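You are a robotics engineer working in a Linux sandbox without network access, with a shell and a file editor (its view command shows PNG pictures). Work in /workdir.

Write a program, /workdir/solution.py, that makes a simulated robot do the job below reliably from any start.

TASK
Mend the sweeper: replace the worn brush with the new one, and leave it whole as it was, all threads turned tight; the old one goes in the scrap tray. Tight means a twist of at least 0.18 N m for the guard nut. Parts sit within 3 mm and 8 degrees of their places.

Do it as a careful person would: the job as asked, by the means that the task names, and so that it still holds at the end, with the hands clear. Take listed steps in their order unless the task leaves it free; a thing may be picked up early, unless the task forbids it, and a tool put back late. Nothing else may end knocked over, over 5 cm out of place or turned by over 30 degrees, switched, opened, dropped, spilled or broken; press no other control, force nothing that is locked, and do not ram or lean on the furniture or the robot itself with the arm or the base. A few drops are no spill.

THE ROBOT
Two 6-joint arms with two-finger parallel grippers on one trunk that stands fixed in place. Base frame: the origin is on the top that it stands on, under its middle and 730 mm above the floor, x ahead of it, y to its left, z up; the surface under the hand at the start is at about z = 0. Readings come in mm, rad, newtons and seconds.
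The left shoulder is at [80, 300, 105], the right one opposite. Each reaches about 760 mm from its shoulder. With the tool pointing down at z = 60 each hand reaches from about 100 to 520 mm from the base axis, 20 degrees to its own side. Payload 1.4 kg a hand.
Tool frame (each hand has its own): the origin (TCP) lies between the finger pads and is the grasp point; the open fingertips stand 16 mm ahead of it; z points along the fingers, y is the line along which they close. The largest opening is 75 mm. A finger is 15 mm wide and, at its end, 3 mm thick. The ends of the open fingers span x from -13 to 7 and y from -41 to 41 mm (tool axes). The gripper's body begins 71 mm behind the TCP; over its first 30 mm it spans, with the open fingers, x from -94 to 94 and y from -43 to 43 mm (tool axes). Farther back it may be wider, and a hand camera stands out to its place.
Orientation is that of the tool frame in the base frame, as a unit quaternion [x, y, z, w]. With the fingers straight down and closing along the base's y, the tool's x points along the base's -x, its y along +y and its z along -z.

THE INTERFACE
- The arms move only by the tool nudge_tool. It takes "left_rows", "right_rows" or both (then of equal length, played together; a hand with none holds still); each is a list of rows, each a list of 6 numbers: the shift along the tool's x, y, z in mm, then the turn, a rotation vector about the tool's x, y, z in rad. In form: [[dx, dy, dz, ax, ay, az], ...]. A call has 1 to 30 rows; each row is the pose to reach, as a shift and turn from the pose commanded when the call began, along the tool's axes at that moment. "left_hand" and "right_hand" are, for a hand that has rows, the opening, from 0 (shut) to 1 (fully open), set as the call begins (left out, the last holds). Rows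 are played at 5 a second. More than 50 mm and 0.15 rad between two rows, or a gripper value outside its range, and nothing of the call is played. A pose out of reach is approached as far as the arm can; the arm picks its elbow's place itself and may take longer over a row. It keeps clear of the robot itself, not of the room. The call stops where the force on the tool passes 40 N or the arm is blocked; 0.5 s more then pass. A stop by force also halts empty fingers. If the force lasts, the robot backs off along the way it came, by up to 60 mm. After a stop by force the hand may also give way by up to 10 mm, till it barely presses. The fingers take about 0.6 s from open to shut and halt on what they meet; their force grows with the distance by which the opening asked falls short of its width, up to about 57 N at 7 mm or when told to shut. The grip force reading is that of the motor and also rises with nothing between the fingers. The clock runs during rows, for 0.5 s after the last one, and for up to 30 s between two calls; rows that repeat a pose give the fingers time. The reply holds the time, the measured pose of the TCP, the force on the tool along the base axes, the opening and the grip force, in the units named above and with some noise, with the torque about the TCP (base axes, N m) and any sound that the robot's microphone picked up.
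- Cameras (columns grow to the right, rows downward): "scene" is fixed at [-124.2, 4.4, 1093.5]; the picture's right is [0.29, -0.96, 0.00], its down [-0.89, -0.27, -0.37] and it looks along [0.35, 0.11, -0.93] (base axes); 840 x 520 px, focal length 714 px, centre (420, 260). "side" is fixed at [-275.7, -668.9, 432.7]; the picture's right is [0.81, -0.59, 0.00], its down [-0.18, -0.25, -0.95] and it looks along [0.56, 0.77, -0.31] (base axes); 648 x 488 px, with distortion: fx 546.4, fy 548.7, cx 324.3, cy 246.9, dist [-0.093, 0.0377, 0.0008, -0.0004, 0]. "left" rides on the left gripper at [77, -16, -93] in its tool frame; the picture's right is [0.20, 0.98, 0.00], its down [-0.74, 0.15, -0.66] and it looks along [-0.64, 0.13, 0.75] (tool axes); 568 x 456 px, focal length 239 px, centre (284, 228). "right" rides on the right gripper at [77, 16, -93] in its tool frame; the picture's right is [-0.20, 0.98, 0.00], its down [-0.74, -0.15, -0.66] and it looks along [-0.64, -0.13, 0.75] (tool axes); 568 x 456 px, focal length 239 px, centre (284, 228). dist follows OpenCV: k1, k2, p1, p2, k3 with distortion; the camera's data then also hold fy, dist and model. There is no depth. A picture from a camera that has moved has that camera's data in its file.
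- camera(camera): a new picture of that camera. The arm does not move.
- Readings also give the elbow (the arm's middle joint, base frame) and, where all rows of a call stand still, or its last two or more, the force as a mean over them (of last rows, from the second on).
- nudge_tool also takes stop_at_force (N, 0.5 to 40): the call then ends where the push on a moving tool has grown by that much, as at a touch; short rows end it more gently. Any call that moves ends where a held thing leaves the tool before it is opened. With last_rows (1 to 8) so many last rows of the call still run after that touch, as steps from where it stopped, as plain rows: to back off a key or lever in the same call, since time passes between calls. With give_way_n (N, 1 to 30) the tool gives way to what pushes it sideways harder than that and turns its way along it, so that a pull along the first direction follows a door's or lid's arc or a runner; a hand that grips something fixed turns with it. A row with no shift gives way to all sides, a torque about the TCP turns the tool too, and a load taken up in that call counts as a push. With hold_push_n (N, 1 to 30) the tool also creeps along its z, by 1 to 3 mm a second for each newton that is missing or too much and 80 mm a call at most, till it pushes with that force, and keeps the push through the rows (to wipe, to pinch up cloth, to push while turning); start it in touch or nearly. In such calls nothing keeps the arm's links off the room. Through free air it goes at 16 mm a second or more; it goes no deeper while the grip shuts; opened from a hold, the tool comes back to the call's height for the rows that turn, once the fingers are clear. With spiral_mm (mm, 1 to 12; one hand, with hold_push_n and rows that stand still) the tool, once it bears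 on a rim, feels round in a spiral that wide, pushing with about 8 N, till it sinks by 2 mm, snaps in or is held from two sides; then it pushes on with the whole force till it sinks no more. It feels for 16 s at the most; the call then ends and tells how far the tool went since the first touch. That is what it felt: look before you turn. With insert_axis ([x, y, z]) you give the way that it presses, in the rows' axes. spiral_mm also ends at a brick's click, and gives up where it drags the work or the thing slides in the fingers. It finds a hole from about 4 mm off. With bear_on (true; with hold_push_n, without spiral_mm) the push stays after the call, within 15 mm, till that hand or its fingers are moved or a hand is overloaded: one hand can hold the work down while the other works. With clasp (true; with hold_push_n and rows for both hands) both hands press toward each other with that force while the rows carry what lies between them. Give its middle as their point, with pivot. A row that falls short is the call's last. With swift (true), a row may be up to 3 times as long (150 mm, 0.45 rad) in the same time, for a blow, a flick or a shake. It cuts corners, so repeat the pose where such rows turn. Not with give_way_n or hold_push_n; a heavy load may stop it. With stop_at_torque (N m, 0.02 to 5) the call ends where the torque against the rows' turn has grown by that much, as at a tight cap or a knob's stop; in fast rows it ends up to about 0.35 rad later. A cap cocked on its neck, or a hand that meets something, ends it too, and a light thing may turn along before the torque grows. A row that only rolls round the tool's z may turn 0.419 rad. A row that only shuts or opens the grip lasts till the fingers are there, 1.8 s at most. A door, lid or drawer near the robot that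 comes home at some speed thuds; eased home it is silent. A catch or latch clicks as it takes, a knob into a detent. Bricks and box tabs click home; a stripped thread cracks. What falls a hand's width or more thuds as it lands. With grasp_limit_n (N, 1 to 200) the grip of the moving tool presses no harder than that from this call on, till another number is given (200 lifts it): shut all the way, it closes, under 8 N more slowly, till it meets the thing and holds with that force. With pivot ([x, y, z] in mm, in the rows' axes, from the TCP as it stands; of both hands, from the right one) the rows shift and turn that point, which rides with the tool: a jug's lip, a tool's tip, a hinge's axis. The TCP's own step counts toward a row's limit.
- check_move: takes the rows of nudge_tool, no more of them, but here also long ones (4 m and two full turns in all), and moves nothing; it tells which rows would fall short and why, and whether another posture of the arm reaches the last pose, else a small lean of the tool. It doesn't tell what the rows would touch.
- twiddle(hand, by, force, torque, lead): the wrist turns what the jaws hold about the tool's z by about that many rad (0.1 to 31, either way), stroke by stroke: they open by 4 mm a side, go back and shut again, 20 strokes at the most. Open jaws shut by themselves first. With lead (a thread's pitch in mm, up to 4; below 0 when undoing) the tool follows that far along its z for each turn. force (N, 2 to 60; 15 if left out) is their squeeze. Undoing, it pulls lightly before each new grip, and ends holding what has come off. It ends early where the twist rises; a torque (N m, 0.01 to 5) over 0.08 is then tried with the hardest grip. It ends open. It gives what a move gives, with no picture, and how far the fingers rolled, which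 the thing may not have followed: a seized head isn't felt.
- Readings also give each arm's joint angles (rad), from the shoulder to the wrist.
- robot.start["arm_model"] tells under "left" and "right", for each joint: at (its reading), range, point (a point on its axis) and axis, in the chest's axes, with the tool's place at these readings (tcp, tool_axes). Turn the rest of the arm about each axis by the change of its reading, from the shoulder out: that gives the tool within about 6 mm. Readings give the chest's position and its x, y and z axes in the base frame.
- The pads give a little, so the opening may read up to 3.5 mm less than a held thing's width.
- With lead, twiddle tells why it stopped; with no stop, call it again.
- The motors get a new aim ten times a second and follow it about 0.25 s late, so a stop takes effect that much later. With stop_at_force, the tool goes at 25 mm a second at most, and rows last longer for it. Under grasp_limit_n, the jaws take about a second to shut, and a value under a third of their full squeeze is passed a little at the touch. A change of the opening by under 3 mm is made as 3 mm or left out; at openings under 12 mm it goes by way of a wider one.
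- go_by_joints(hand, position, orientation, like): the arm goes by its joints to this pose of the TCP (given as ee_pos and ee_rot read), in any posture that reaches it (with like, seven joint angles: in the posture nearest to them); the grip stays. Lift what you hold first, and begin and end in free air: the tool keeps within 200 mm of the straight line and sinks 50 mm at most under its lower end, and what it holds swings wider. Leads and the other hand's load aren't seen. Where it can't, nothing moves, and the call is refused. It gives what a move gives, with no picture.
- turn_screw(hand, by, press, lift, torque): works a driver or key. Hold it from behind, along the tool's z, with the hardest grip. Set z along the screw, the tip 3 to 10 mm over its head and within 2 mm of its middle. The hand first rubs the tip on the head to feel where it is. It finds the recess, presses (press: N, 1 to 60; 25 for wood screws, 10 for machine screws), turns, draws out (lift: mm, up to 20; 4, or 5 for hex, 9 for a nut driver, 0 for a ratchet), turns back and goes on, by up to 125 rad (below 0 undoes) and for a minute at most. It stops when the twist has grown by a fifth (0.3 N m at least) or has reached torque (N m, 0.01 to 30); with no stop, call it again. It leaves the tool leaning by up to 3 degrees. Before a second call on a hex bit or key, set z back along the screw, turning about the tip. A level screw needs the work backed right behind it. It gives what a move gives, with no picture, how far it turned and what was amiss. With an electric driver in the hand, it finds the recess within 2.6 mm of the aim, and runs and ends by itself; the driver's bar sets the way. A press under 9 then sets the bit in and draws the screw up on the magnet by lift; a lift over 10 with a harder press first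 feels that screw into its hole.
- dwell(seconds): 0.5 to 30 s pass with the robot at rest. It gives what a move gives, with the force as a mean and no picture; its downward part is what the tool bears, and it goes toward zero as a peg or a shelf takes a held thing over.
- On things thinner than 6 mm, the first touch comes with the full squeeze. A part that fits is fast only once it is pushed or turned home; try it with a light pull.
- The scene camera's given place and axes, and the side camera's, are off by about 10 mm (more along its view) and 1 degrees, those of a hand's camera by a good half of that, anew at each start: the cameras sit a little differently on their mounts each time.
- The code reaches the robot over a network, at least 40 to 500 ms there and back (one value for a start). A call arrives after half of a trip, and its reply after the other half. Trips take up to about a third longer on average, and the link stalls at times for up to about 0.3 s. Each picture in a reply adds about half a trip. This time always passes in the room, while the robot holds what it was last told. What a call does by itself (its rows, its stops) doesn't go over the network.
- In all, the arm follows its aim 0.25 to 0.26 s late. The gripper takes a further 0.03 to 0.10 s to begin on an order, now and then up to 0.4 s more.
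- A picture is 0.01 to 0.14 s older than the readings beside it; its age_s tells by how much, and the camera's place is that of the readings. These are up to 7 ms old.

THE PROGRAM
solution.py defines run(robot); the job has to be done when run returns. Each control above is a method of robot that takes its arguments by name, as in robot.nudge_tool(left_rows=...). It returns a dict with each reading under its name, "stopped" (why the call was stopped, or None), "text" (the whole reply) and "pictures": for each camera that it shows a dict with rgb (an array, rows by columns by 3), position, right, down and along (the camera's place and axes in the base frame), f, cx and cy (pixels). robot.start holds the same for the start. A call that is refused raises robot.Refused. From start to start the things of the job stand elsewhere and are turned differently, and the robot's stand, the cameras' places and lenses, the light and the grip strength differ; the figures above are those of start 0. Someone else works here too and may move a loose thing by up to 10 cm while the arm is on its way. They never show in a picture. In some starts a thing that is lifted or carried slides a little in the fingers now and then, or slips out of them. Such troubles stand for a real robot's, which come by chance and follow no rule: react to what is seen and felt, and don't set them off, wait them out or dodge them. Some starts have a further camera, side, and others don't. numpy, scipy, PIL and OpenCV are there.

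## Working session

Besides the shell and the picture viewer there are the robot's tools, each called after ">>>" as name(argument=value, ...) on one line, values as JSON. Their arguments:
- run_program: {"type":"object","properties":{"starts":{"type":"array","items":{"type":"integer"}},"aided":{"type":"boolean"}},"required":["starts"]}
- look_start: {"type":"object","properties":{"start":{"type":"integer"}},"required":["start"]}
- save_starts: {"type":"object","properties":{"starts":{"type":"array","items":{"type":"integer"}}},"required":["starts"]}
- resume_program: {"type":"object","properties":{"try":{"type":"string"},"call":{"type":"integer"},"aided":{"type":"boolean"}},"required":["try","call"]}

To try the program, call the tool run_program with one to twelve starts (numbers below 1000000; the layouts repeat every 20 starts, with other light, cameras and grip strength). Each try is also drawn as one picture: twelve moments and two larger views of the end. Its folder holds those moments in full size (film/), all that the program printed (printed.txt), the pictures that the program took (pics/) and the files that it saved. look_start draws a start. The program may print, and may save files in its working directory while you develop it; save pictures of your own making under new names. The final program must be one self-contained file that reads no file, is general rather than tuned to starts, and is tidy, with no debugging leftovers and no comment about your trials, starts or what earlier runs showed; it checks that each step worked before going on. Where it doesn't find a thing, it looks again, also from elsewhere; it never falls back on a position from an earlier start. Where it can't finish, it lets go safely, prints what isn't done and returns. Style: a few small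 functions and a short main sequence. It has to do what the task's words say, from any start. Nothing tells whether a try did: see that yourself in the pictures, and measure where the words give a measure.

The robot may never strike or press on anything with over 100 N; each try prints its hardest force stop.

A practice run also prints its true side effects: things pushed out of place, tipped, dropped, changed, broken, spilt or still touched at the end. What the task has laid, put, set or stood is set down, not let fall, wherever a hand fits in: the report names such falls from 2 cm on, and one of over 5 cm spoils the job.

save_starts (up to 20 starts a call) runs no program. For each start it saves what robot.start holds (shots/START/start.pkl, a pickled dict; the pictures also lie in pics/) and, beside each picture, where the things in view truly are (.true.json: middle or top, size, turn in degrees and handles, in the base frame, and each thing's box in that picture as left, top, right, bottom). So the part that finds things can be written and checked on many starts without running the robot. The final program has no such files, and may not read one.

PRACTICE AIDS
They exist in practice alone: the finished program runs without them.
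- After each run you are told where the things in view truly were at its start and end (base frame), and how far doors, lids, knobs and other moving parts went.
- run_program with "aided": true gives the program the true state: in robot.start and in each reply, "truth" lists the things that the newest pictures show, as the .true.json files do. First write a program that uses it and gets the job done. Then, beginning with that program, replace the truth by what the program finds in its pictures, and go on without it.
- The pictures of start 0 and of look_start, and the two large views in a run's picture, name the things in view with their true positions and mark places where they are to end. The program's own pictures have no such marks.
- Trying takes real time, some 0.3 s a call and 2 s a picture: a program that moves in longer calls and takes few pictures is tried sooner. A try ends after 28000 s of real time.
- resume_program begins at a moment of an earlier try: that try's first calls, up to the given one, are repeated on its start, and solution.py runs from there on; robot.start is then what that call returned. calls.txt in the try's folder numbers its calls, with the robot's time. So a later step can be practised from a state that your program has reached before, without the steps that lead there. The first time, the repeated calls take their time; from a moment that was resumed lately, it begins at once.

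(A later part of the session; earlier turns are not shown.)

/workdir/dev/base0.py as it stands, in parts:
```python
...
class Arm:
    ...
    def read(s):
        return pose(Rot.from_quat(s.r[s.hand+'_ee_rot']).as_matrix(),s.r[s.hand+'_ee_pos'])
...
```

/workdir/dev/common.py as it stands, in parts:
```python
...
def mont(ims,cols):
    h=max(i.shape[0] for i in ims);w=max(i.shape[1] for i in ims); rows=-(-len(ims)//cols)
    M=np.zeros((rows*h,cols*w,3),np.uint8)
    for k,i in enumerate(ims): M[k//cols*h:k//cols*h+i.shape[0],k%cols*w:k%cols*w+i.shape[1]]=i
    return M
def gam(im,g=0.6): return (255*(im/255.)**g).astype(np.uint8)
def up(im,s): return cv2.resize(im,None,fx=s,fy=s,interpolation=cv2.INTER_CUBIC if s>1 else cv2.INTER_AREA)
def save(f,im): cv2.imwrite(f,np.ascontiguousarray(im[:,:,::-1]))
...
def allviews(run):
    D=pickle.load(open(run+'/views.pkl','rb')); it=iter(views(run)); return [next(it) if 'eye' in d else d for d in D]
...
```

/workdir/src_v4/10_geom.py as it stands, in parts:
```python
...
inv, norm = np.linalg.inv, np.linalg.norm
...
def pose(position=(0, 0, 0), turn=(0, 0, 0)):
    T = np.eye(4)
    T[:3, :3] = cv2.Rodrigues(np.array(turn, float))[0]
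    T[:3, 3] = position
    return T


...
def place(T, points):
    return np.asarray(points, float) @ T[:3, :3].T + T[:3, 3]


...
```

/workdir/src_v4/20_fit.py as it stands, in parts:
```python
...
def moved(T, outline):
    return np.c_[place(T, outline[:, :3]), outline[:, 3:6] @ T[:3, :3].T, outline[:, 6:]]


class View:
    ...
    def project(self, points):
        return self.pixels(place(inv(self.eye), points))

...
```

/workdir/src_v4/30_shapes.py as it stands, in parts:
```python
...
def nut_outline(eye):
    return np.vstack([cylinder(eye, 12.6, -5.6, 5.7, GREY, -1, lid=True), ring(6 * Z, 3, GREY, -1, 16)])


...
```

```bash
cd /workdir && cat dev/hook.py dev/common.py; ls runs/015_start70 | head; sed -n '518,530p' runs/015_start70/calls.txt | cut -c1-400
```

```text
# ---- development only
import pickle as _pk, traceback as _tb
_LOG=[]; _N=[0]; _F=open('dbg.txt','w'); _T={}
def dbg(*a):
    print(*a,file=_F); _F.flush()
def pv(T): return f'{T[:3,3].round(1)} {np.degrees(turn_of(T)).round(1)}'
np.set_printoptions(suppress=True,linewidth=200)
class _Spy:
    def __init__(s,r): s._r=r; s.start=r.start; s.Refused=r.Refused; s.n=0
    def __getattr__(s,k):
        f=getattr(s._r,k)
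        def g(**a):
            r=f(**a); s.n+=1
            txt=[l for l in r['text'].split('\n') if not l.startswith(('left_','right_','chest','clock','taken','head pan'))]
            h='left' if ('left_rows' in a or a.get('hand')=='left') else 'right'
            aa={x:(f'{len(y)}x{np.round(y[-1],2).tolist()}' if x.endswith('_rows') and x!='last_rows' else (round(y,2) if isinstance(y,float) else y)) for x,y in a.items()}
            dbg(f'  [{s.n}]',aa,*([f"t={r['clock']} p={r[h+'_ee_pos']} F={r[h+'_ft_force']} M={r[h+'_ft_torque']} w={r[h+'_width']} g={r[h+'_gripper_force']}"] if 'clock' in r else []),*txt)
            s.last=r; _N[0]=s.n
            new=[]
            for x in r.get('truth') or []:
                if 'centre' not in x or 'wheel' in x['name']: continue
                old=_T.setdefault(x['name'],[]); c=np.array(x['centre'])
                if all(norm(c-o)>2.5 for o in old[-2 if 'nut' in x['name'] else -1:]): new.append((x['name'],x['centre'],x.get('yaw'),x.get('tilt')))
                else: 
                    o=min(old[-2:],key=lambda o:norm(c-o)); old[:]=[p for p in old if p is not o]; c=o
                old.append(c)
            if new: dbg('  TRUE',new)
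            return r
        return g
def keep(view,name,**k):
    _LOG.append(dict(name=name,rgb=view.rgb,f=view.f,centre=view.centre,eye=view.eye.copy(),tool=getattr(view,'tool',None),hidden=np.packbits(view.hidden),**k))
def state(b,name='',left=None):
    _LOG.append(dict(name='state '+name,n=_N[0],left=left,S=b.sweeper,busy=b.busy.name,parts={p.name:p.pose for p in b.parts+[b.tray]},sure={p.name:p.sure for p in b.parts+[b.tray]},heights=[n.height for n in b.nuts.values()],
        arms=[dict(mount=a.mount,error=a.error,doubt=a.doubt,aim=a.aim,given_mount=a.given_mount,held=a.held,sag=a.sag,load=a.load and a.load.name) for a in b.arms]))
    dbg('STATE',name,_N[0])
def dev_start(b,steps):
    if '_STATES' in globals() and b.robot.start['clock']>1:
        s=restore(b)
        if s.get('left'): steps=steps[-s['left']:]
    if 'dev_steps' in globals(): steps=dev_steps(b,steps)
    return b,steps
_run=run
def run(robot):
    robot=_Spy(robot)
    if '_STATES' in globals() and robot.start['clock']>1: patch_start(robot)
    try: _run(robot)
    except Exception:
        dbg(_tb.format_exc()); print("CRASH", _tb.format_exc()[-300:])
    finally: _pk.dump(_LOG,open('views.pkl','wb'))
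import sys,glob,pickle,json; sys.path.insert(0,'/workdir/dev')
def dbg(*a,**k): pass
keep=dbg; _LOG=[{}]; _N=[0]
for _f in sorted(glob.glob('/workdir/src/[0-8]*.py')): exec(compile(open(_f).read(),_f,'exec'))
def logs(run):
    out=[]
    for r in pickle.load(open(run+'/log.pkl','rb')):
        for c,p in r['pictures'].items():
            p=dict(p); h=r['hand']; p['hand']=h; p['cam']=c; p['name']=r['name']; p['read']=r['read']; p['cmd']=r['cmd']; p['truth']=r.get('truth'); p['run']=run
            p['w']=r['read'][h+'_width']; p['tool']=pose(r['read'][h+'_ee_pos'],Rotation.from_quat(r['read'][h+'_ee_rot']).as_rotvec())
            out.append(p)
    return out
def loadpic(f):
    p=json.load(open(f[:-4]+'.json')); p['rgb']=cv2.imread(f)[:,:,::-1].copy(); return p
def mont(ims,cols):
    h=max(i.shape[0] for i in ims);w=max(i.shape[1] for i in ims); rows=-(-len(ims)//cols)
    M=np.zeros((rows*h,cols*w,3),np.uint8)
    for k,i in enumerate(ims): M[k//cols*h:k//cols*h+i.shape[0],k%cols*w:k%cols*w+i.shape[1]]=i
    return M
def gam(im,g=0.6): return (255*(im/255.)**g).astype(np.uint8)
def up(im,s): return cv2.resize(im,None,fx=s,fy=s,interpolation=cv2.INTER_CUBIC if s>1 else cv2.INTER_AREA)
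def save(f,im): cv2.imwrite(f,np.ascontiguousarray(im[:,:,::-1]))
def draw(fits,s=1,text=''):
    if not isinstance(fits,list): fits=[fits]
    v=fits[0].view; im=gam(v.rgb,0.7); im[v.hidden>0]//=2; im=up(im,s)
    for f in fits:
        for p,h in zip(f.view.project(place(f.pose,f.outline[:,:3])),f.hits):
            cv2.circle(im,tuple((p*s*4-2).astype(int)),3,(0,255,0) if h else (255,0,255),-1,cv2.LINE_AA,2)
    cv2.putText(im,text+' '.join(f'{f.count} {f.share:.2f}' for f in fits),(3,14),0,0.5,(255,255,0),1)
    return im
def ortho(v,z,x0,x1,y0,y1,s,T=np.eye(4)):
    A,B=np.meshgrid(np.arange(x1,x0,-1/s),np.arange(y1,y0,-1/s),indexing='ij')
    uv=v.project(place(T,np.stack([A,B,A*0+z],-1))).astype(np.float32)
    return cv2.remap(v.rgb,uv[...,0]-0.5,uv[...,1]-0.5,cv2.INTER_CUBIC)
def pv(T): return f'{T[:3,3].round(1)} {np.degrees(turn_of(T)).round(1)}'
np.set_printoptions(suppress=True,linewidth=200)
def views(run):
    out=[]
    for d in pickle.load(open(run+'/views.pkl','rb')):
        if 'eye' not in d: continue
        e=d['eye']; v=View(dict(rgb=d['rgb'],f=d['f'],cx=d['centre'][0],cy=d['centre'][1],position=e[:3,3],right=e[:3,0],down=e[:3,1],along=e[:3,2]))
        v.tool=d['tool']; v.hidden=np.unpackbits(d['hidden'])[:v.hidden.size].reshape(v.hidden.shape); v.name=d['name']; v.d=d; out.append(v)
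    return out
def allviews(run):
    D=pickle.load(open(run+'/views.pkl','rb')); it=iter(views(run)); return [next(it) if 'eye' in d else d for d in D]
OUT=dict(guard=guard_outline,**{'left nut':nut_outline,'right nut':nut_outline,'scrap tray':tray_outline,'worn brush':brush_outline(ANY),'new brush':brush_outline(GREEN)})
def overlay(v,s=1,g=.7):
    im=up(gam(v.rgb,g),s); d=v.d
    def dots(T,shape,col):
        o=moved(T,shape(place(inv(T),v.eye[:3,3]))); ok=place(inv(v.eye),o[:,:3])[:,2]>20
        for p in v.project(o[ok,:3]):
            if abs(p).max()<3000: cv2.circle(im,tuple((p*s*4-2).astype(int)),3,col,-1,cv2.LINE_AA,2)
    dots(d['S'],deck if d['closed'] else lambda e:np.vstack([deck(e),WELL]),(0,255,255))
    for n,T in d['parts'].items():
        if n==d['load']: dots(v.tool@d['held'],OUT[n],(255,0,255))
        elif T is not None and n in OUT: dots(T,OUT[n],(255,255,0))
    return im
def show(run,idx,cols=3,s=1,crop=None,out='pics/a.png',ov=True):
    V=allviews(run); ims=[]
    for i in idx:
        im=overlay(V[i],s) if ov else up(gam(V[i].rgb,.7),s)
        if crop: im=im[int(crop[1]*s):int(crop[3]*s),int(crop[0]*s):int(crop[2]*s)].copy()
        cv2.putText(im,str(i),(3,16),0,0.6,(255,255,0),2); ims.append(im)
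    save(out,mont(ims,cols))
import re,ast
def truths(run):
    """look index -> latest truth per name (from the TRUE lines)"""
    cur={}; out={}
    for l in open(run+'/dbg.txt'):
        if l.startswith('  TRUE'):
            for n,c,y,t in ast.literal_eval(l[7:]): cur[n]=(np.array(c),y,t)
        m=re.match(r'look (\d+) ',l)
        if m: out[int(m.group(1))]=dict(cur)
    return out
calls.txt
dbg.txt
film
film.png
pics
printed.txt
solution.py
views.pkl
518 1393.3 s nudge_tool
519 1393.8 s camera
520 1401.3 s nudge_tool
521 1401.7 s camera
522 1412.6 s nudge_tool
523 1413.0 s camera
524 1424.5 s nudge_tool
525 1425.6 s nudge_tool
526 1426.7 s nudge_tool
527 1427.8 s nudge_tool
528 1429.0 s nudge_tool
529 1430.1 s nudge_tool
530 1431.3 s nudge_tool
```

```bash
cd /workdir && python3 - <<'E'
exec(open('dev/common.py').read())
V=allviews('runs/015_start70')
ims=[]
for i in (100,101,102,105,111,114):
    v=V[i]; S=v.d['S']
    p=v.project(place(S,[7,121,83])); u,w=p.astype(int)
    im=gam(v.rgb,.7); 
    im=cv2.copyMakeBorder(im,80,80,80,80,0)[w:w+160,u:u+160]
    im=up(im,3); cv2.putText(im,str(i),(3,16),0,0.6,(255,255,0),2); ims.append(im)
save('pics/a.png',mont(ims,3))
E
grep -v '^  \[' runs/015_start92/dbg.txt | grep -E "TROUBLE|STATE|TRUE|^grip|^pick|locate" | cut -c1-200 | tail -90
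```

```text
  locate left nut False
  locate left nut False
  locate left nut False
  locate left nut False
  locate left nut False
  locate left nut False
  locate left nut False
  TRUE [('cube', [320.0, -850.0, 50.0], 21.0, 0)]
  locate left nut False
TROUBLE 554 the left nut wasn't found
  locate left nut False
  locate left nut False
  locate left nut False
  locate left nut False
  locate left nut False
  locate left nut False
  locate left nut False
  locate left nut False
  locate left nut False
  locate left nut [ 24.5 129.8  72.1] [-16.9 -23.9  -0.8]
grip left nut [(np.float64(0.11), 'l', '[-0.  -5.5 12.9] [-119.3  119.3   15.7]')]
  locate left nut False
TROUBLE 577 the left nut wasn't where it had been
  locate left nut False
  locate left nut False
  locate left nut False
  locate left nut False
  locate left nut False
  locate left nut False
  locate left nut False
  locate left nut False
  locate left nut False
  locate left nut False
  locate left nut False
  locate left nut False
  locate left nut False
  locate left nut False
  locate left nut False
  locate left nut False
  locate left nut False
  locate left nut False
TROUBLE 614 the left nut wasn't found
  locate left nut False
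  locate left nut False
  locate left nut False
  locate left nut False
  locate left nut False
  locate left nut False
  locate left nut False
  locate left nut False
  locate left nut False
  locate left nut False
  locate left nut False
  locate left nut [156.  225.7   7.6] [ 1.4 30.1  3.4]
grip left nut [(np.float64(1.06), 'l', '[-0.  -5.5 12.9] [-119.3  119.3   15.7]')]
  TRUE [('service leaflet', [593.0, 353.0, 133.0], -85.0, 0)]
  locate left nut False
TROUBLE 642 the left nut wasn't where it had been
  locate left nut False
  locate left nut False
  locate left nut False
  locate left nut False
  locate left nut False
  locate left nut False
  locate left nut False
  locate left nut False
  locate left nut False
  locate left nut False
  locate left nut False
  locate left nut False
  locate left nut False
  locate left nut False
  locate left nut False
  locate left nut False
  locate left nut [-131.  -617.6    1.9] [37.4  0.3 -0. ]
grip left nut [(np.float64(1.0), 'r', '[-0.  -6.2 12.7] [-116.4  116.4   20.5]')]
  locate left nut False
TROUBLE 681 the left nut wasn't where it had been
  locate left nut False
  locate left nut False
  locate left nut False
  locate left nut False
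  locate left nut False
  locate left nut [-388.6   31.4    5.7] [-37.7   1.2  -0.4]
grip left nut [(np.float64(1.0), 'r', '[-0.  -6.2 12.7] [-116.4  116.4   20.5]')]
TROUBLE 695 the left nut wasn't reached: the right arm came to the end of its reach
TROUBLE 696 the right arm came to the end of its reach
TROUBLE 697 the right arm came to the end of its reach
TROUBLE 698 the right arm came to the end of its reach
TROUBLE 699 the right arm came to the end of its reach
```

View /workdir/pics/a.png

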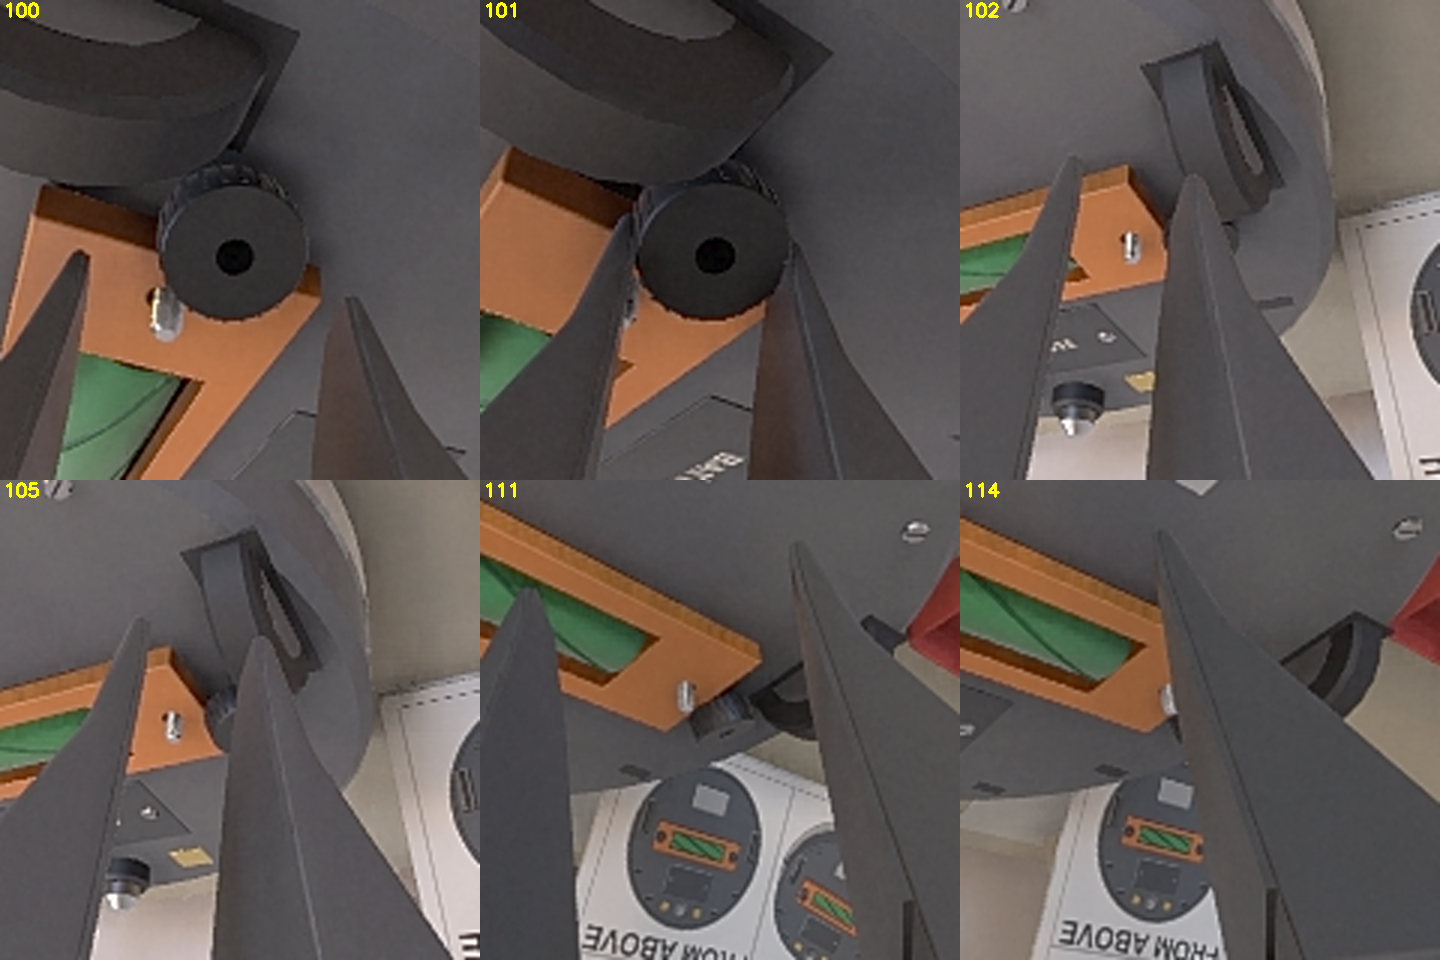

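```bash
cd /workdir && for s in 83 86 99; do echo == $s; grep -v '^  \[' runs/015_start$s/dbg.txt | awk '/on purpose/{n++} n>=1' | grep -E "TROUBLE|STATE|TRUE|^grip|^pick|locate .* \[|^look|refit.*True" | awk '/^look/{l=$2; next} {print l": "$0}' | cut -c1-170 | tail -42 | head -34; done
```

```text
== 83
: TROUBLE 294 the right nut was dropped on purpose at [9. 2. 0.]
67:   refit right nut True 44 0.63 [ 0.6  1.8 -7.9] [-32.    7.6  -1.9] at [ 12.8 -94.4  89.6] [-25.1  23.7 -60.2]
67:   locate right nut [ 12.8 -94.4  89.6] [-25.1  23.7 -60.2]
67: grip right nut [(np.float64(1.02), 'r', '[-0.  -6.2 12.7] [-116.4  116.4   20.5]')]
68:   refit right nut True 59 0.84 [ 0.5 -0.2  1.5] [10.3 -2.   0.9] at [ 13.7 -94.6  90.9] [-16.7  16.5 -60.4]
68:   locate right nut [ 13.7 -94.6  90.9] [-16.7  16.5 -60.4]
69: TROUBLE 308 the right nut wasn't where it had been
74:   refit right nut True 57 0.81 [ 8.2 -5.6 11. ] [-3.5 27.6 -2.7] at [ 24.6 -10.2  89. ] [-3.  27.6 -4.7]
74:   locate right nut [ 24.6 -10.2  89. ] [-3.  27.6 -4.7]
74: grip right nut [(np.float64(0.94), 'r', '[-0.  -6.9 12.5] [-113.4  113.4   25.1]')]
75:   refit right nut True 58 0.83 [-5.2 -0.7 14.3] [-6.  21.8 -1.5] at [ 12.1 -94.   92.3] [-5.6 21.9 -3.4]
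75:   refit right nut True 55 0.79 [-19.2  13.7  13.5] [-5.8 21.5 -1.5] at [ 12.9 -94.5  91.5] [-5.4 21.6 -3.4]
75:   locate right nut [ 12.1 -94.   92.3] [-5.6 21.9 -3.4]
75: TROUBLE 321 the right nut wasn't where it had been
75: grip right nut [(np.float64(1.02), 'r', '[-0.  -6.2 12.7] [-116.4  116.4   20.5]')]
76:   refit right nut True 62 0.89 [ 0.7 -0.8 -0.2] [0. 0. 0.] at [ 12.6 -94.9  92. ] [-5.6 21.9 -3.4]
76:   locate right nut [ 12.6 -94.9  92. ] [-5.6 21.9 -3.4]
77: TROUBLE 327 the right nut wasn't where it had been
84:   TRUE [('cube bin', [310.0, -770.0, 93.0], -90.0, 0)]
85:   TRUE [('desk lamp', [620.0, -749.0, 258.0], -30.0, 0)]
87:   refit right nut True 44 0.63 [ -7.1  -0.1 -11.1] [11.5 31.2  1.4] at [ 8.  59.1 66.9] [12.1 31.  -0.5]
87:   locate right nut [ 8.  59.1 66.9] [12.1 31.  -0.5]
87: grip right nut [(np.float64(0.1), 'l', '[-0.  -6.9 12.5] [-113.4  113.4   25.1]')]
88: TROUBLE 351 the right nut wasn't where it had been
106: TROUBLE 388 the right nut wasn't found
108:   refit right nut True 56 0.8 [11.6  6.   8.2] [35.4  0.   0. ] at [-143.6 -603.3   14.2] [35.4 -0.6 -1.9]
108:   locate right nut [-143.6 -603.3   14.2] [35.4 -0.6 -1.9]
108: grip right nut [(np.float64(1.01), 'r', '[-0.  -6.2 12.7] [-116.4  116.4   20.5]')]
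109: TROUBLE 395 the right nut wasn't where it had been
127: TROUBLE 433 the right nut wasn't found
133:   refit right nut True 56 0.8 [-10.   -3.8 -23.9] [ 2.7 23.9  2.5] at [103.6   7.5  54.1] [ 3.1 23.8  0.5]
133:   locate right nut [103.6   7.5  54.1] [ 3.1 23.8  0.5]
133: grip right nut [(np.float64(0.1), 'l', '[-0.  -6.9 12.5] [-113.4  113.4   25.1]')]
134: TROUBLE 448 the right nut wasn't where it had been
== 86
106:   locate left nut [ 10.5 100.1  92.5] [-20.2  18.7 -60. ]
107:   refit left nut True 43 0.61 [  3.5 -11.1   4. ] [-12.4  26.   -0.6] at [ 17.2 105.1  82. ] [-11.6  26.3  -3.9]
107:   locate left nut [ 17.2 105.1  82. ] [-11.6  26.3  -3.9]
108: TROUBLE 506 the left nut wasn't where it had been
109:   refit left nut True 50 0.71 [1.9 2.8 2.2] [0.4 1.4 1.9] at [ 19.9 108.   82.5] [-10.7  27.8  -2.2]
109:   locate left nut [ 19.9 108.   82.5] [-10.7  27.8  -2.2]
109: grip left nut [(np.float64(0.1), 'r', '[-0.  -6.2 12.7] [-116.4  116.4   20.5]')]
110:   refit left nut True 60 0.86 [-9.7 -8.5  1.9] [ 3.  -4.3  1.6] at [ 12.3 100.8  90.2] [-7.4 23.6 -1. ]
110:   locate left nut [ 12.3 100.8  90.2] [-7.4 23.6 -1. ]
111:   refit left nut True 55 0.79 [-1.9 -1.   1. ] [-1.8  0.5  0.1] at [ 10.9 100.   92. ] [-9.2 24.2 -0.5]
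111:   locate left nut [ 10.9 100.   92. ] [-9.2 24.2 -0.5]
112: TROUBLE 517 the left nut wasn't where it had been
113:   refit left nut True 30 0.62 [-2.6 -5.8 -1.9] [-33.4  -2.7   0.7] at [ -14.8 -142.6   76.1] [-33.5  -1.7  -2.6]
113:   locate left nut [ -14.8 -142.6   76.1] [-33.5  -1.7  -2.6]
113: grip left nut [(np.float64(0.1), 'r', '[-0.  -5.5 12.9] [-119.3  119.3   15.7]')]
114: TROUBLE 522 the left nut wasn't where it had been
120:   refit left nut True 55 0.79 [-10.6   4.6 -22.3] [-0.8 26.1  3.5] at [102.8   0.4  55.7] [ 0.  26.1  0.2]
120:   locate left nut [102.8   0.4  55.7] [ 0.  26.1  0.2]
120: grip left nut [(np.float64(0.1), 'r', '[-0.  -6.2 12.7] [-116.4  116.4   20.5]')]
121: TROUBLE 537 the left nut wasn't where it had been
137:   refit left nut True 56 0.8 [-0.1 -3.8  5.1] [-10.4  25.4  -0.9] at [30.8 81.8 83.1] [-9.6 25.7 -4.3]
137:   refit left nut True 55 0.79 [-4.1 -3.3 -0.1] [-11.5  24.1  -0.5] at [42.8 70.4 77.9] [-10.8  24.4  -3.9]
137:   locate left nut [30.8 81.8 83.1] [-9.6 25.7 -4.3]
137: grip left nut [(np.float64(0.1), 'r', '[-0.  -6.2 12.7] [-116.4  116.4   20.5]')]
138:   refit left nut True 60 0.86 [10.   3.   6.1] [-7.4 25.4 -1.6] at [ 10.  100.   93.1] [-7.4 25.4 -1.6]
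138:   refit left nut True 60 0.86 [-10.  -12.2  13.8] [-8.3 24.4 -1.3] at [ 10.9 100.7  91.8] [-7.6 24.6 -4.6]
138:   locate left nut [ 10.  100.   93.1] [-7.4 25.4 -1.6]
139:   refit left nut True 61 0.87 [ 1.7  0.4 -0.7] [-0.3 -0.5  0.1] at [ 11.2 100.2  91.7] [-7.7 24.9 -1.4]
139:   locate left nut [ 11.2 100.2  91.7] [-7.7 24.9 -1.4]
140: TROUBLE 580 the left nut wasn't where it had been
156:   refit left nut True 56 0.8 [-0.7 -4.7  4.1] [-9.1 25.9 -1.3] at [32.  80.9 82.1] [-8.3 26.1 -4.6]
156:   locate left nut [32.  80.9 82.1] [-8.3 26.1 -4.6]
156: grip left nut [(np.float64(0.1), 'r', '[-0.  -6.2 12.7] [-116.4  116.4   20.5]')]
157: TROUBLE 616 the left nut wasn't where it had been
== 99
: TROUBLE 378 the right nut was dropped on purpose at [32. 25.  0.]
91:   refit right nut True 52 0.74 [  4.7 -12.1  -1.9] [-3.2 32.7 -3.5] at [ 45.4 -69.2  76.1] [-2.7 32.7 -5. ]
91:   locate right nut [ 45.4 -69.2  76.1] [-2.7 32.7 -5. ]
91: grip right nut [(np.float64(1.06), 'r', '[-0.  -5.5 12.9] [-119.3  119.3   15.7]')]
92:   refit right nut True 53 0.76 [-8.2 -0.8  1.2] [ 5.6 -8.1  5.1] at [ 39.2 -69.2  81.5] [ 3.8 24.4 -1.5]
92:   locate right nut [ 39.2 -69.2  81.5] [ 3.8 24.4 -1.5]
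92: TROUBLE 388 the right nut needs another grip
92: grip right nut [(np.float64(0.95), 'r', '[-0.  -6.9 12.5] [-113.4  113.4   25.1]')]
93: TROUBLE 390 the right nut wasn't where it had been
95:   refit right nut True 55 0.79 [ 0.3 10.  15.1] [-5.8 27.2 -2.2] at [ 15.7 -46.2  93.1] [-5.4 27.3 -3.8]
95:   locate right nut [ 15.7 -46.2  93.1] [-5.4 27.3 -3.8]
95: grip right nut [(np.float64(1.06), 'r', '[-0.  -5.5 12.9] [-119.3  119.3   15.7]')]
96:   refit right nut True 58 0.83 [-0.7  2.1  2.6] [-2.9 24.6 -2.5] at [ 40.1 -69.6  80.6] [-2.6 24.6 -4.1]
96:   locate right nut [ 40.1 -69.6  80.6] [-2.6 24.6 -4.1]
97:   refit right nut True 55 0.79 [-0.3 -0.4  0.1] [ 0. -0.  0.] at [ 39.8 -70.   80.8] [-2.6 24.6 -4.1]
97:   locate right nut [ 39.8 -70.   80.8] [-2.6 24.6 -4.1]
98: TROUBLE 402 the right nut wasn't where it had been
104:   refit right nut True 56 0.8 [ -8.3   2.8 -25.1] [-4.6 25.1 -2.2] at [106.8  -4.   52.9] [-4.3 25.2 -3.8]
104:   locate right nut [106.8  -4.   52.9] [-4.3 25.2 -3.8]
104: grip right nut [(np.float64(0.1), 'r', '[-0.  -6.2 12.7] [-116.4  116.4   20.5]')]
105: TROUBLE 418 the right nut wasn't where it had been
107:   refit right nut True 56 0.8 [-0.  11.  15.5] [-5.5 27.9 -2.3] at [ 15.4 -45.1  93.5] [-5.1 28.  -3.9]
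107:   locate right nut [ 15.4 -45.1  93.5] [-5.1 28.  -3.9]
107: grip right nut [(np.float64(1.06), 'r', '[-0.  -5.5 12.9] [-119.3  119.3   15.7]')]
108: TROUBLE 425 the right nut wasn't where it had been
116:   TRUE [('cube bin', [310.0, -870.0, 93.0], -90.0, 0)]
117:   refit right nut True 55 0.79 [1.8 4.7 2.3] [32.2  0.8  0.2] at [-113.  -620.6    8.3] [32.2  0.4 -1.4]
117:   locate right nut [-113.  -620.6    8.3] [32.2  0.4 -1.4]
117: grip right nut [(np.float64(1.05), 'r', '[-0.  -5.5 12.9] [-119.3  119.3   15.7]')]
117:   TRUE [('cube', [370.0, -900.0, 50.0], 21.0, 0), ('desk lamp', [620.0, -849.0, 258.0], -30.0, 0)]
118: TROUBLE 446 the right nut wasn't where it had been
129:   refit right nut True 54 0.81 [ 9.7  5.9 10.1] [ 3.3 27.6  2.8] at [26.  51.6 88.1] [ 3.7 27.6  1.2]
129:   locate right nut [26.  51.6 88.1] [ 3.7 27.6  1.2]
129: grip right nut [(np.float64(0.88), 'r', '[-0.  -6.9 12.5] [-113.4  113.4   25.1]')]
```

```bash
cd /workdir && python3 - <<'E'
exec(open('dev/common.py').read())
ims=[]
for s,idx,P in ((83,(67,68,69,77),(13,-95,91)),(86,(110,111,112,140),(11,100,92)),(99,(92,93,97,98),(40,-70,81))):
  V=allviews(f'runs/015_start{s}')
  for i in idx:
    v=V[i]; S=v.d['S']
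    p=v.project(place(S,P)); u,w=p.astype(int)
    im=gam(v.rgb,.7); 
    im=cv2.copyMakeBorder(im,60,60,60,60,0)[w:w+120,u:u+120]
    im=up(im,3); cv2.putText(im,f'{s} {i}',(3,16),0,0.6,(255,255,0),2); ims.append(im)
save('pics/a.png',mont(ims,4))
E
awk '/^look 69 /{f=1} /^look 70 /{f=0} f' runs/015_start83/dbg.txt | cut -c1-200 | head; awk '/^look 112 /{f=1} /^look 113 /{f=0} f' runs/015_start86/dbg.txt | cut -c1-200 | head -5; awk '/^look 98 /{f=1} /^look 99 /{f=0} f' runs/015_start99/dbg.txt | cut -c1-200 | head -5
```

```text
look 69 r 298 0.91 surprise [ 0.4 -0.9 -0.3] [-0.   0.2 -0.3] at [ 11.1 -98.3 116.8]
  refit right nut False 36 0.51 [ 0.   2.4 -1.9] [-1.5 -5.8 -0.1] at [ 14.9 -93.8  88.3] [-21.1  12.1 -59.2]
  refit right nut False 12 0.17 [ 5.1 -9.1 -5.3] [ 0.9 -0.5 -0. ] at [ 99.3 147.    0.7] [ 0.9 -0.5 -1.9]
  refit right nut False 35 0.5 [12.6  2.5  2.9] [-13.3  20.6   0.3] at [ 12.6 -94.5  89.9] [-13.3  20.6   0.3]
  refit right nut False 22 0.31 [-5.7 -1.  -0. ] [-0.  0. -0.] at [ -16.1 -141.7   78. ] [-0.   0.  -1.9]
  refit right nut False 36 0.6 [ 2.9  2.9 -0.5] [-24.1   2.5  -0.6] at [ -1.9 131.2  77.5] [-24.1   2.9  -2.6]
  refit right nut False 19 0.27 [ 4.2 -2.2 10.7] [ 4.8 -2.4  0. ] at [ -28.6 -144.3   88.7] [ 4.7 -2.4 -1.9]
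  refit right nut False 19 0.27 [ 1.5  1.4 -5.1] [ 1.9 -0.4  0. ] at [ -23.1 -122.3   72.9] [ 1.9 -0.4 -1.9]
  refit right nut False 25 0.71 [4.3 7.5 0.1] [ 0. -0. -0.] at [130.6  -2.5  78.1] [ 0.  -0.  -1.9]
  refit right nut False 34 0.49 [-3.2 -3.6  7.6] [-2.9 -3.1 -0. ] at [ 12.2 -95.1  85.6] [-3.  -3.  -1.9]
look 112 r 216 0.91 surprise [ 0.3 -0.5  1.2] [ 0.1  0.  -0.1] at [  4.4  95.5 118.3]
  refit left nut False 37 0.53 [-1.  -0.3  0.2] [-0. -0. -0.] at [10.1 99.8 92.7] [-9.2 24.2 -0.5]
  refit left nut False 32 0.46 [1.5 3.2 2.9] [14.2 26.9  0.3] at [ 45.7 196.2   8.9] [15.  26.5 -3. ]
  refit left nut False 39 0.56 [-15.5  -2.6  -2.2] [-31.8   1.9  -0.5] at [ 33.8 220.9   3.8] [-31.7   2.8  -3.8]
  refit left nut False 45 0.64 [-7.   1.6 -0. ] [-37.5  -3.9   1. ] at [ 21.8 220.3   6. ] [-37.6  -2.8  -2.3]
look 98 r 299 0.95 surprise [ 0.  -0.8  0.1] [-0.1  0.1 -0.2] at [ 35.4 -69.7 108. ]
  refit right nut False 36 0.51 [-2.2  0.2  1.3] [ 7.1 -1.9  4.1] at [ 38.4 -69.6  82.9] [ 5.3 22.5 -1.5]
  refit right nut False 21 0.3 [-4.3 -4.   0.7] [ 0.3 -0.9  0. ] at [  26.  -185.7    6.7] [ 0.3 -0.9 -1.6]
  refit right nut False 21 0.91 [ 5.9 -2.3  3.4] [26.5  0.1  0. ] at [241.5  43.9   9.4] [26.5 -0.3 -1.6]
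  refit right nut False 24 0.34 [ 2.8 14.2 -6.2] [-1.4 -0.6  0. ] at [  34.7 -195.6   -0.2] [-1.4 -0.6 -1.6]
```

View /workdir/pics/a.png

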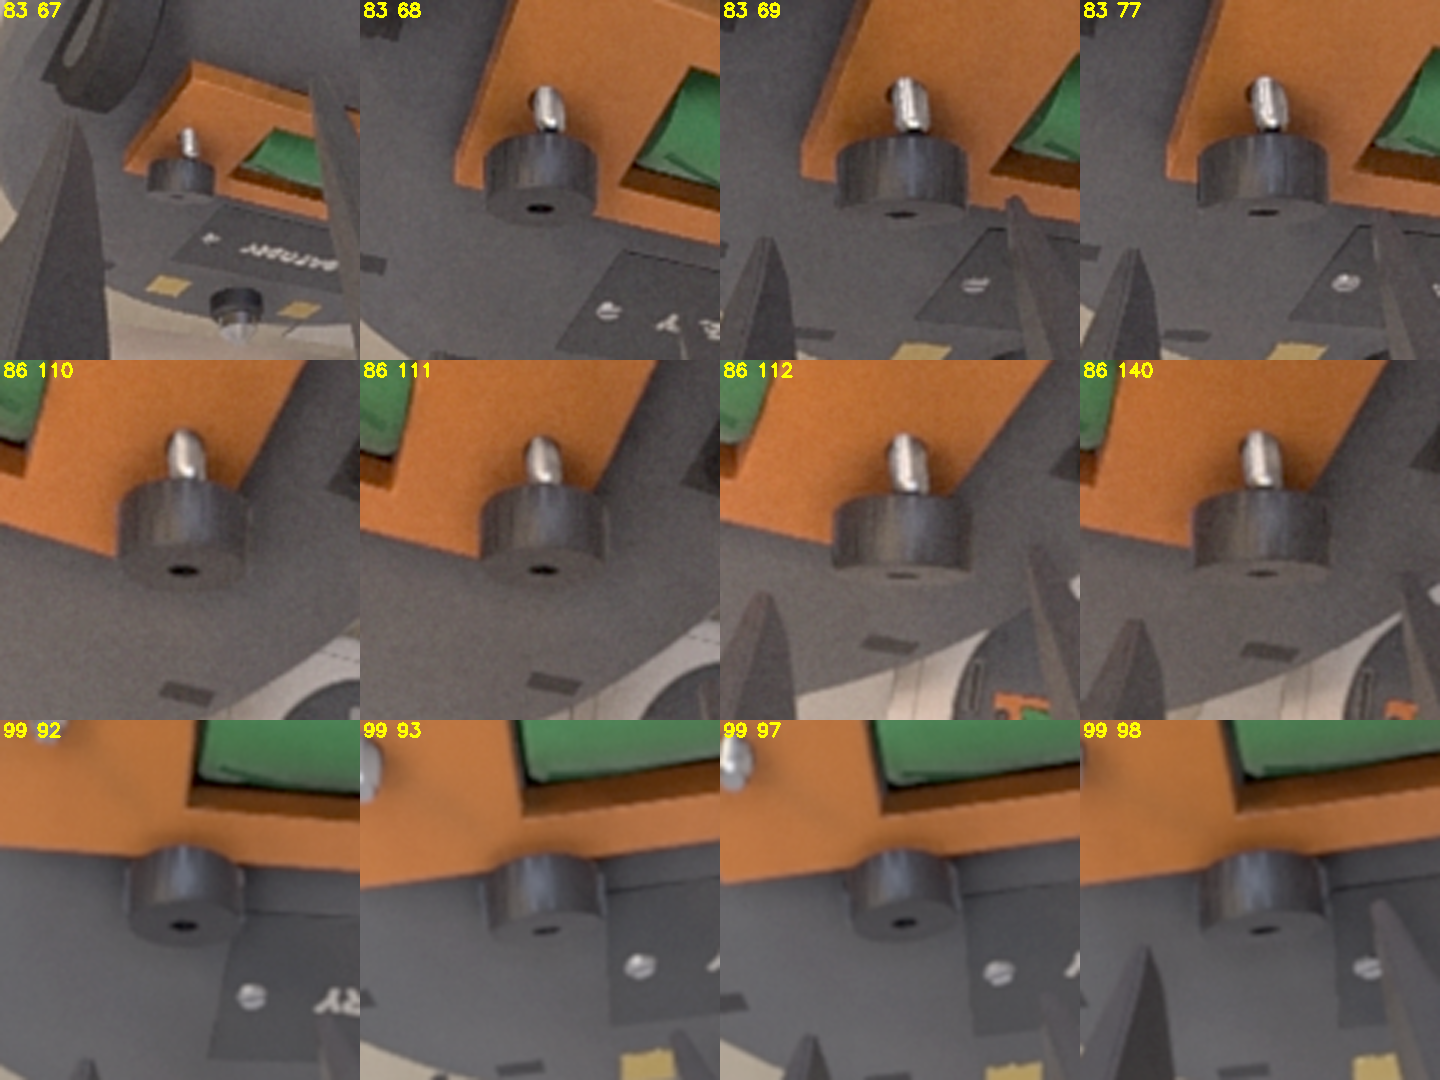

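```bash
cd /workdir && python3 - <<'E'
exec(open('dev/common.py').read())
ims=[]
for s,i,P,R in ((83,74,(24.6,-10.2,89),(-3,27.6,-4.7)),(83,87,(8,59.1,66.9),(12,31,0)),(83,108,(-143.6,-603.3,14.2),(35,0,0)),(83,133,(103.6,7.5,54.1),(3,23.8,0)),
    (86,113,(-14.8,-142.6,76.1),(-33,-2,0)),(86,120,(102.8,0.4,55.7),(0,26,0)),(86,137,(30.8,81.8,83.1),(-9.6,25.7,-4)),(99,95,(15.7,-46.2,93.1),(-5.4,27.3,-3.8)),(99,129,(26,51.6,88.1),(3.7,27.6,1.2)),(70,116,(-443.4,79.4,8.1),(-35.6,2.6,3.4)),(99,117,(-113,-620.6,8.3),(32,0,0)),(86,107,(17.2,105.1,82),(-11.6,26.3,-3.9))):
    V=allviews(f'runs/015_start{s}')
    v=V[i]; S=v.d['S']; T=S@pose(P,np.radians(R))
    p=v.project(place(S,P)); u,w=p.astype(int)
    im=up(gam(v.rgb,.7),4)
    o=moved(T,nut_outline(place(inv(T),v.eye[:3,3])))
    for q in v.project(o[::2,:3]): cv2.circle(im,tuple((q*4).astype(int)),1,(0,255,0),-1)
    im=cv2.copyMakeBorder(im,180,180,180,180,0)[w*4:w*4+360,u*4:u*4+360].copy()
    cv2.putText(im,f'{s} {i} d={norm(T[:3,3]-v.eye[:3,3]):.0f}',(3,16),0,0.6,(255,255,0),2); ims.append(im)
save('pics/a.png',mont(ims,4))
E
```

```text
(no output)
```

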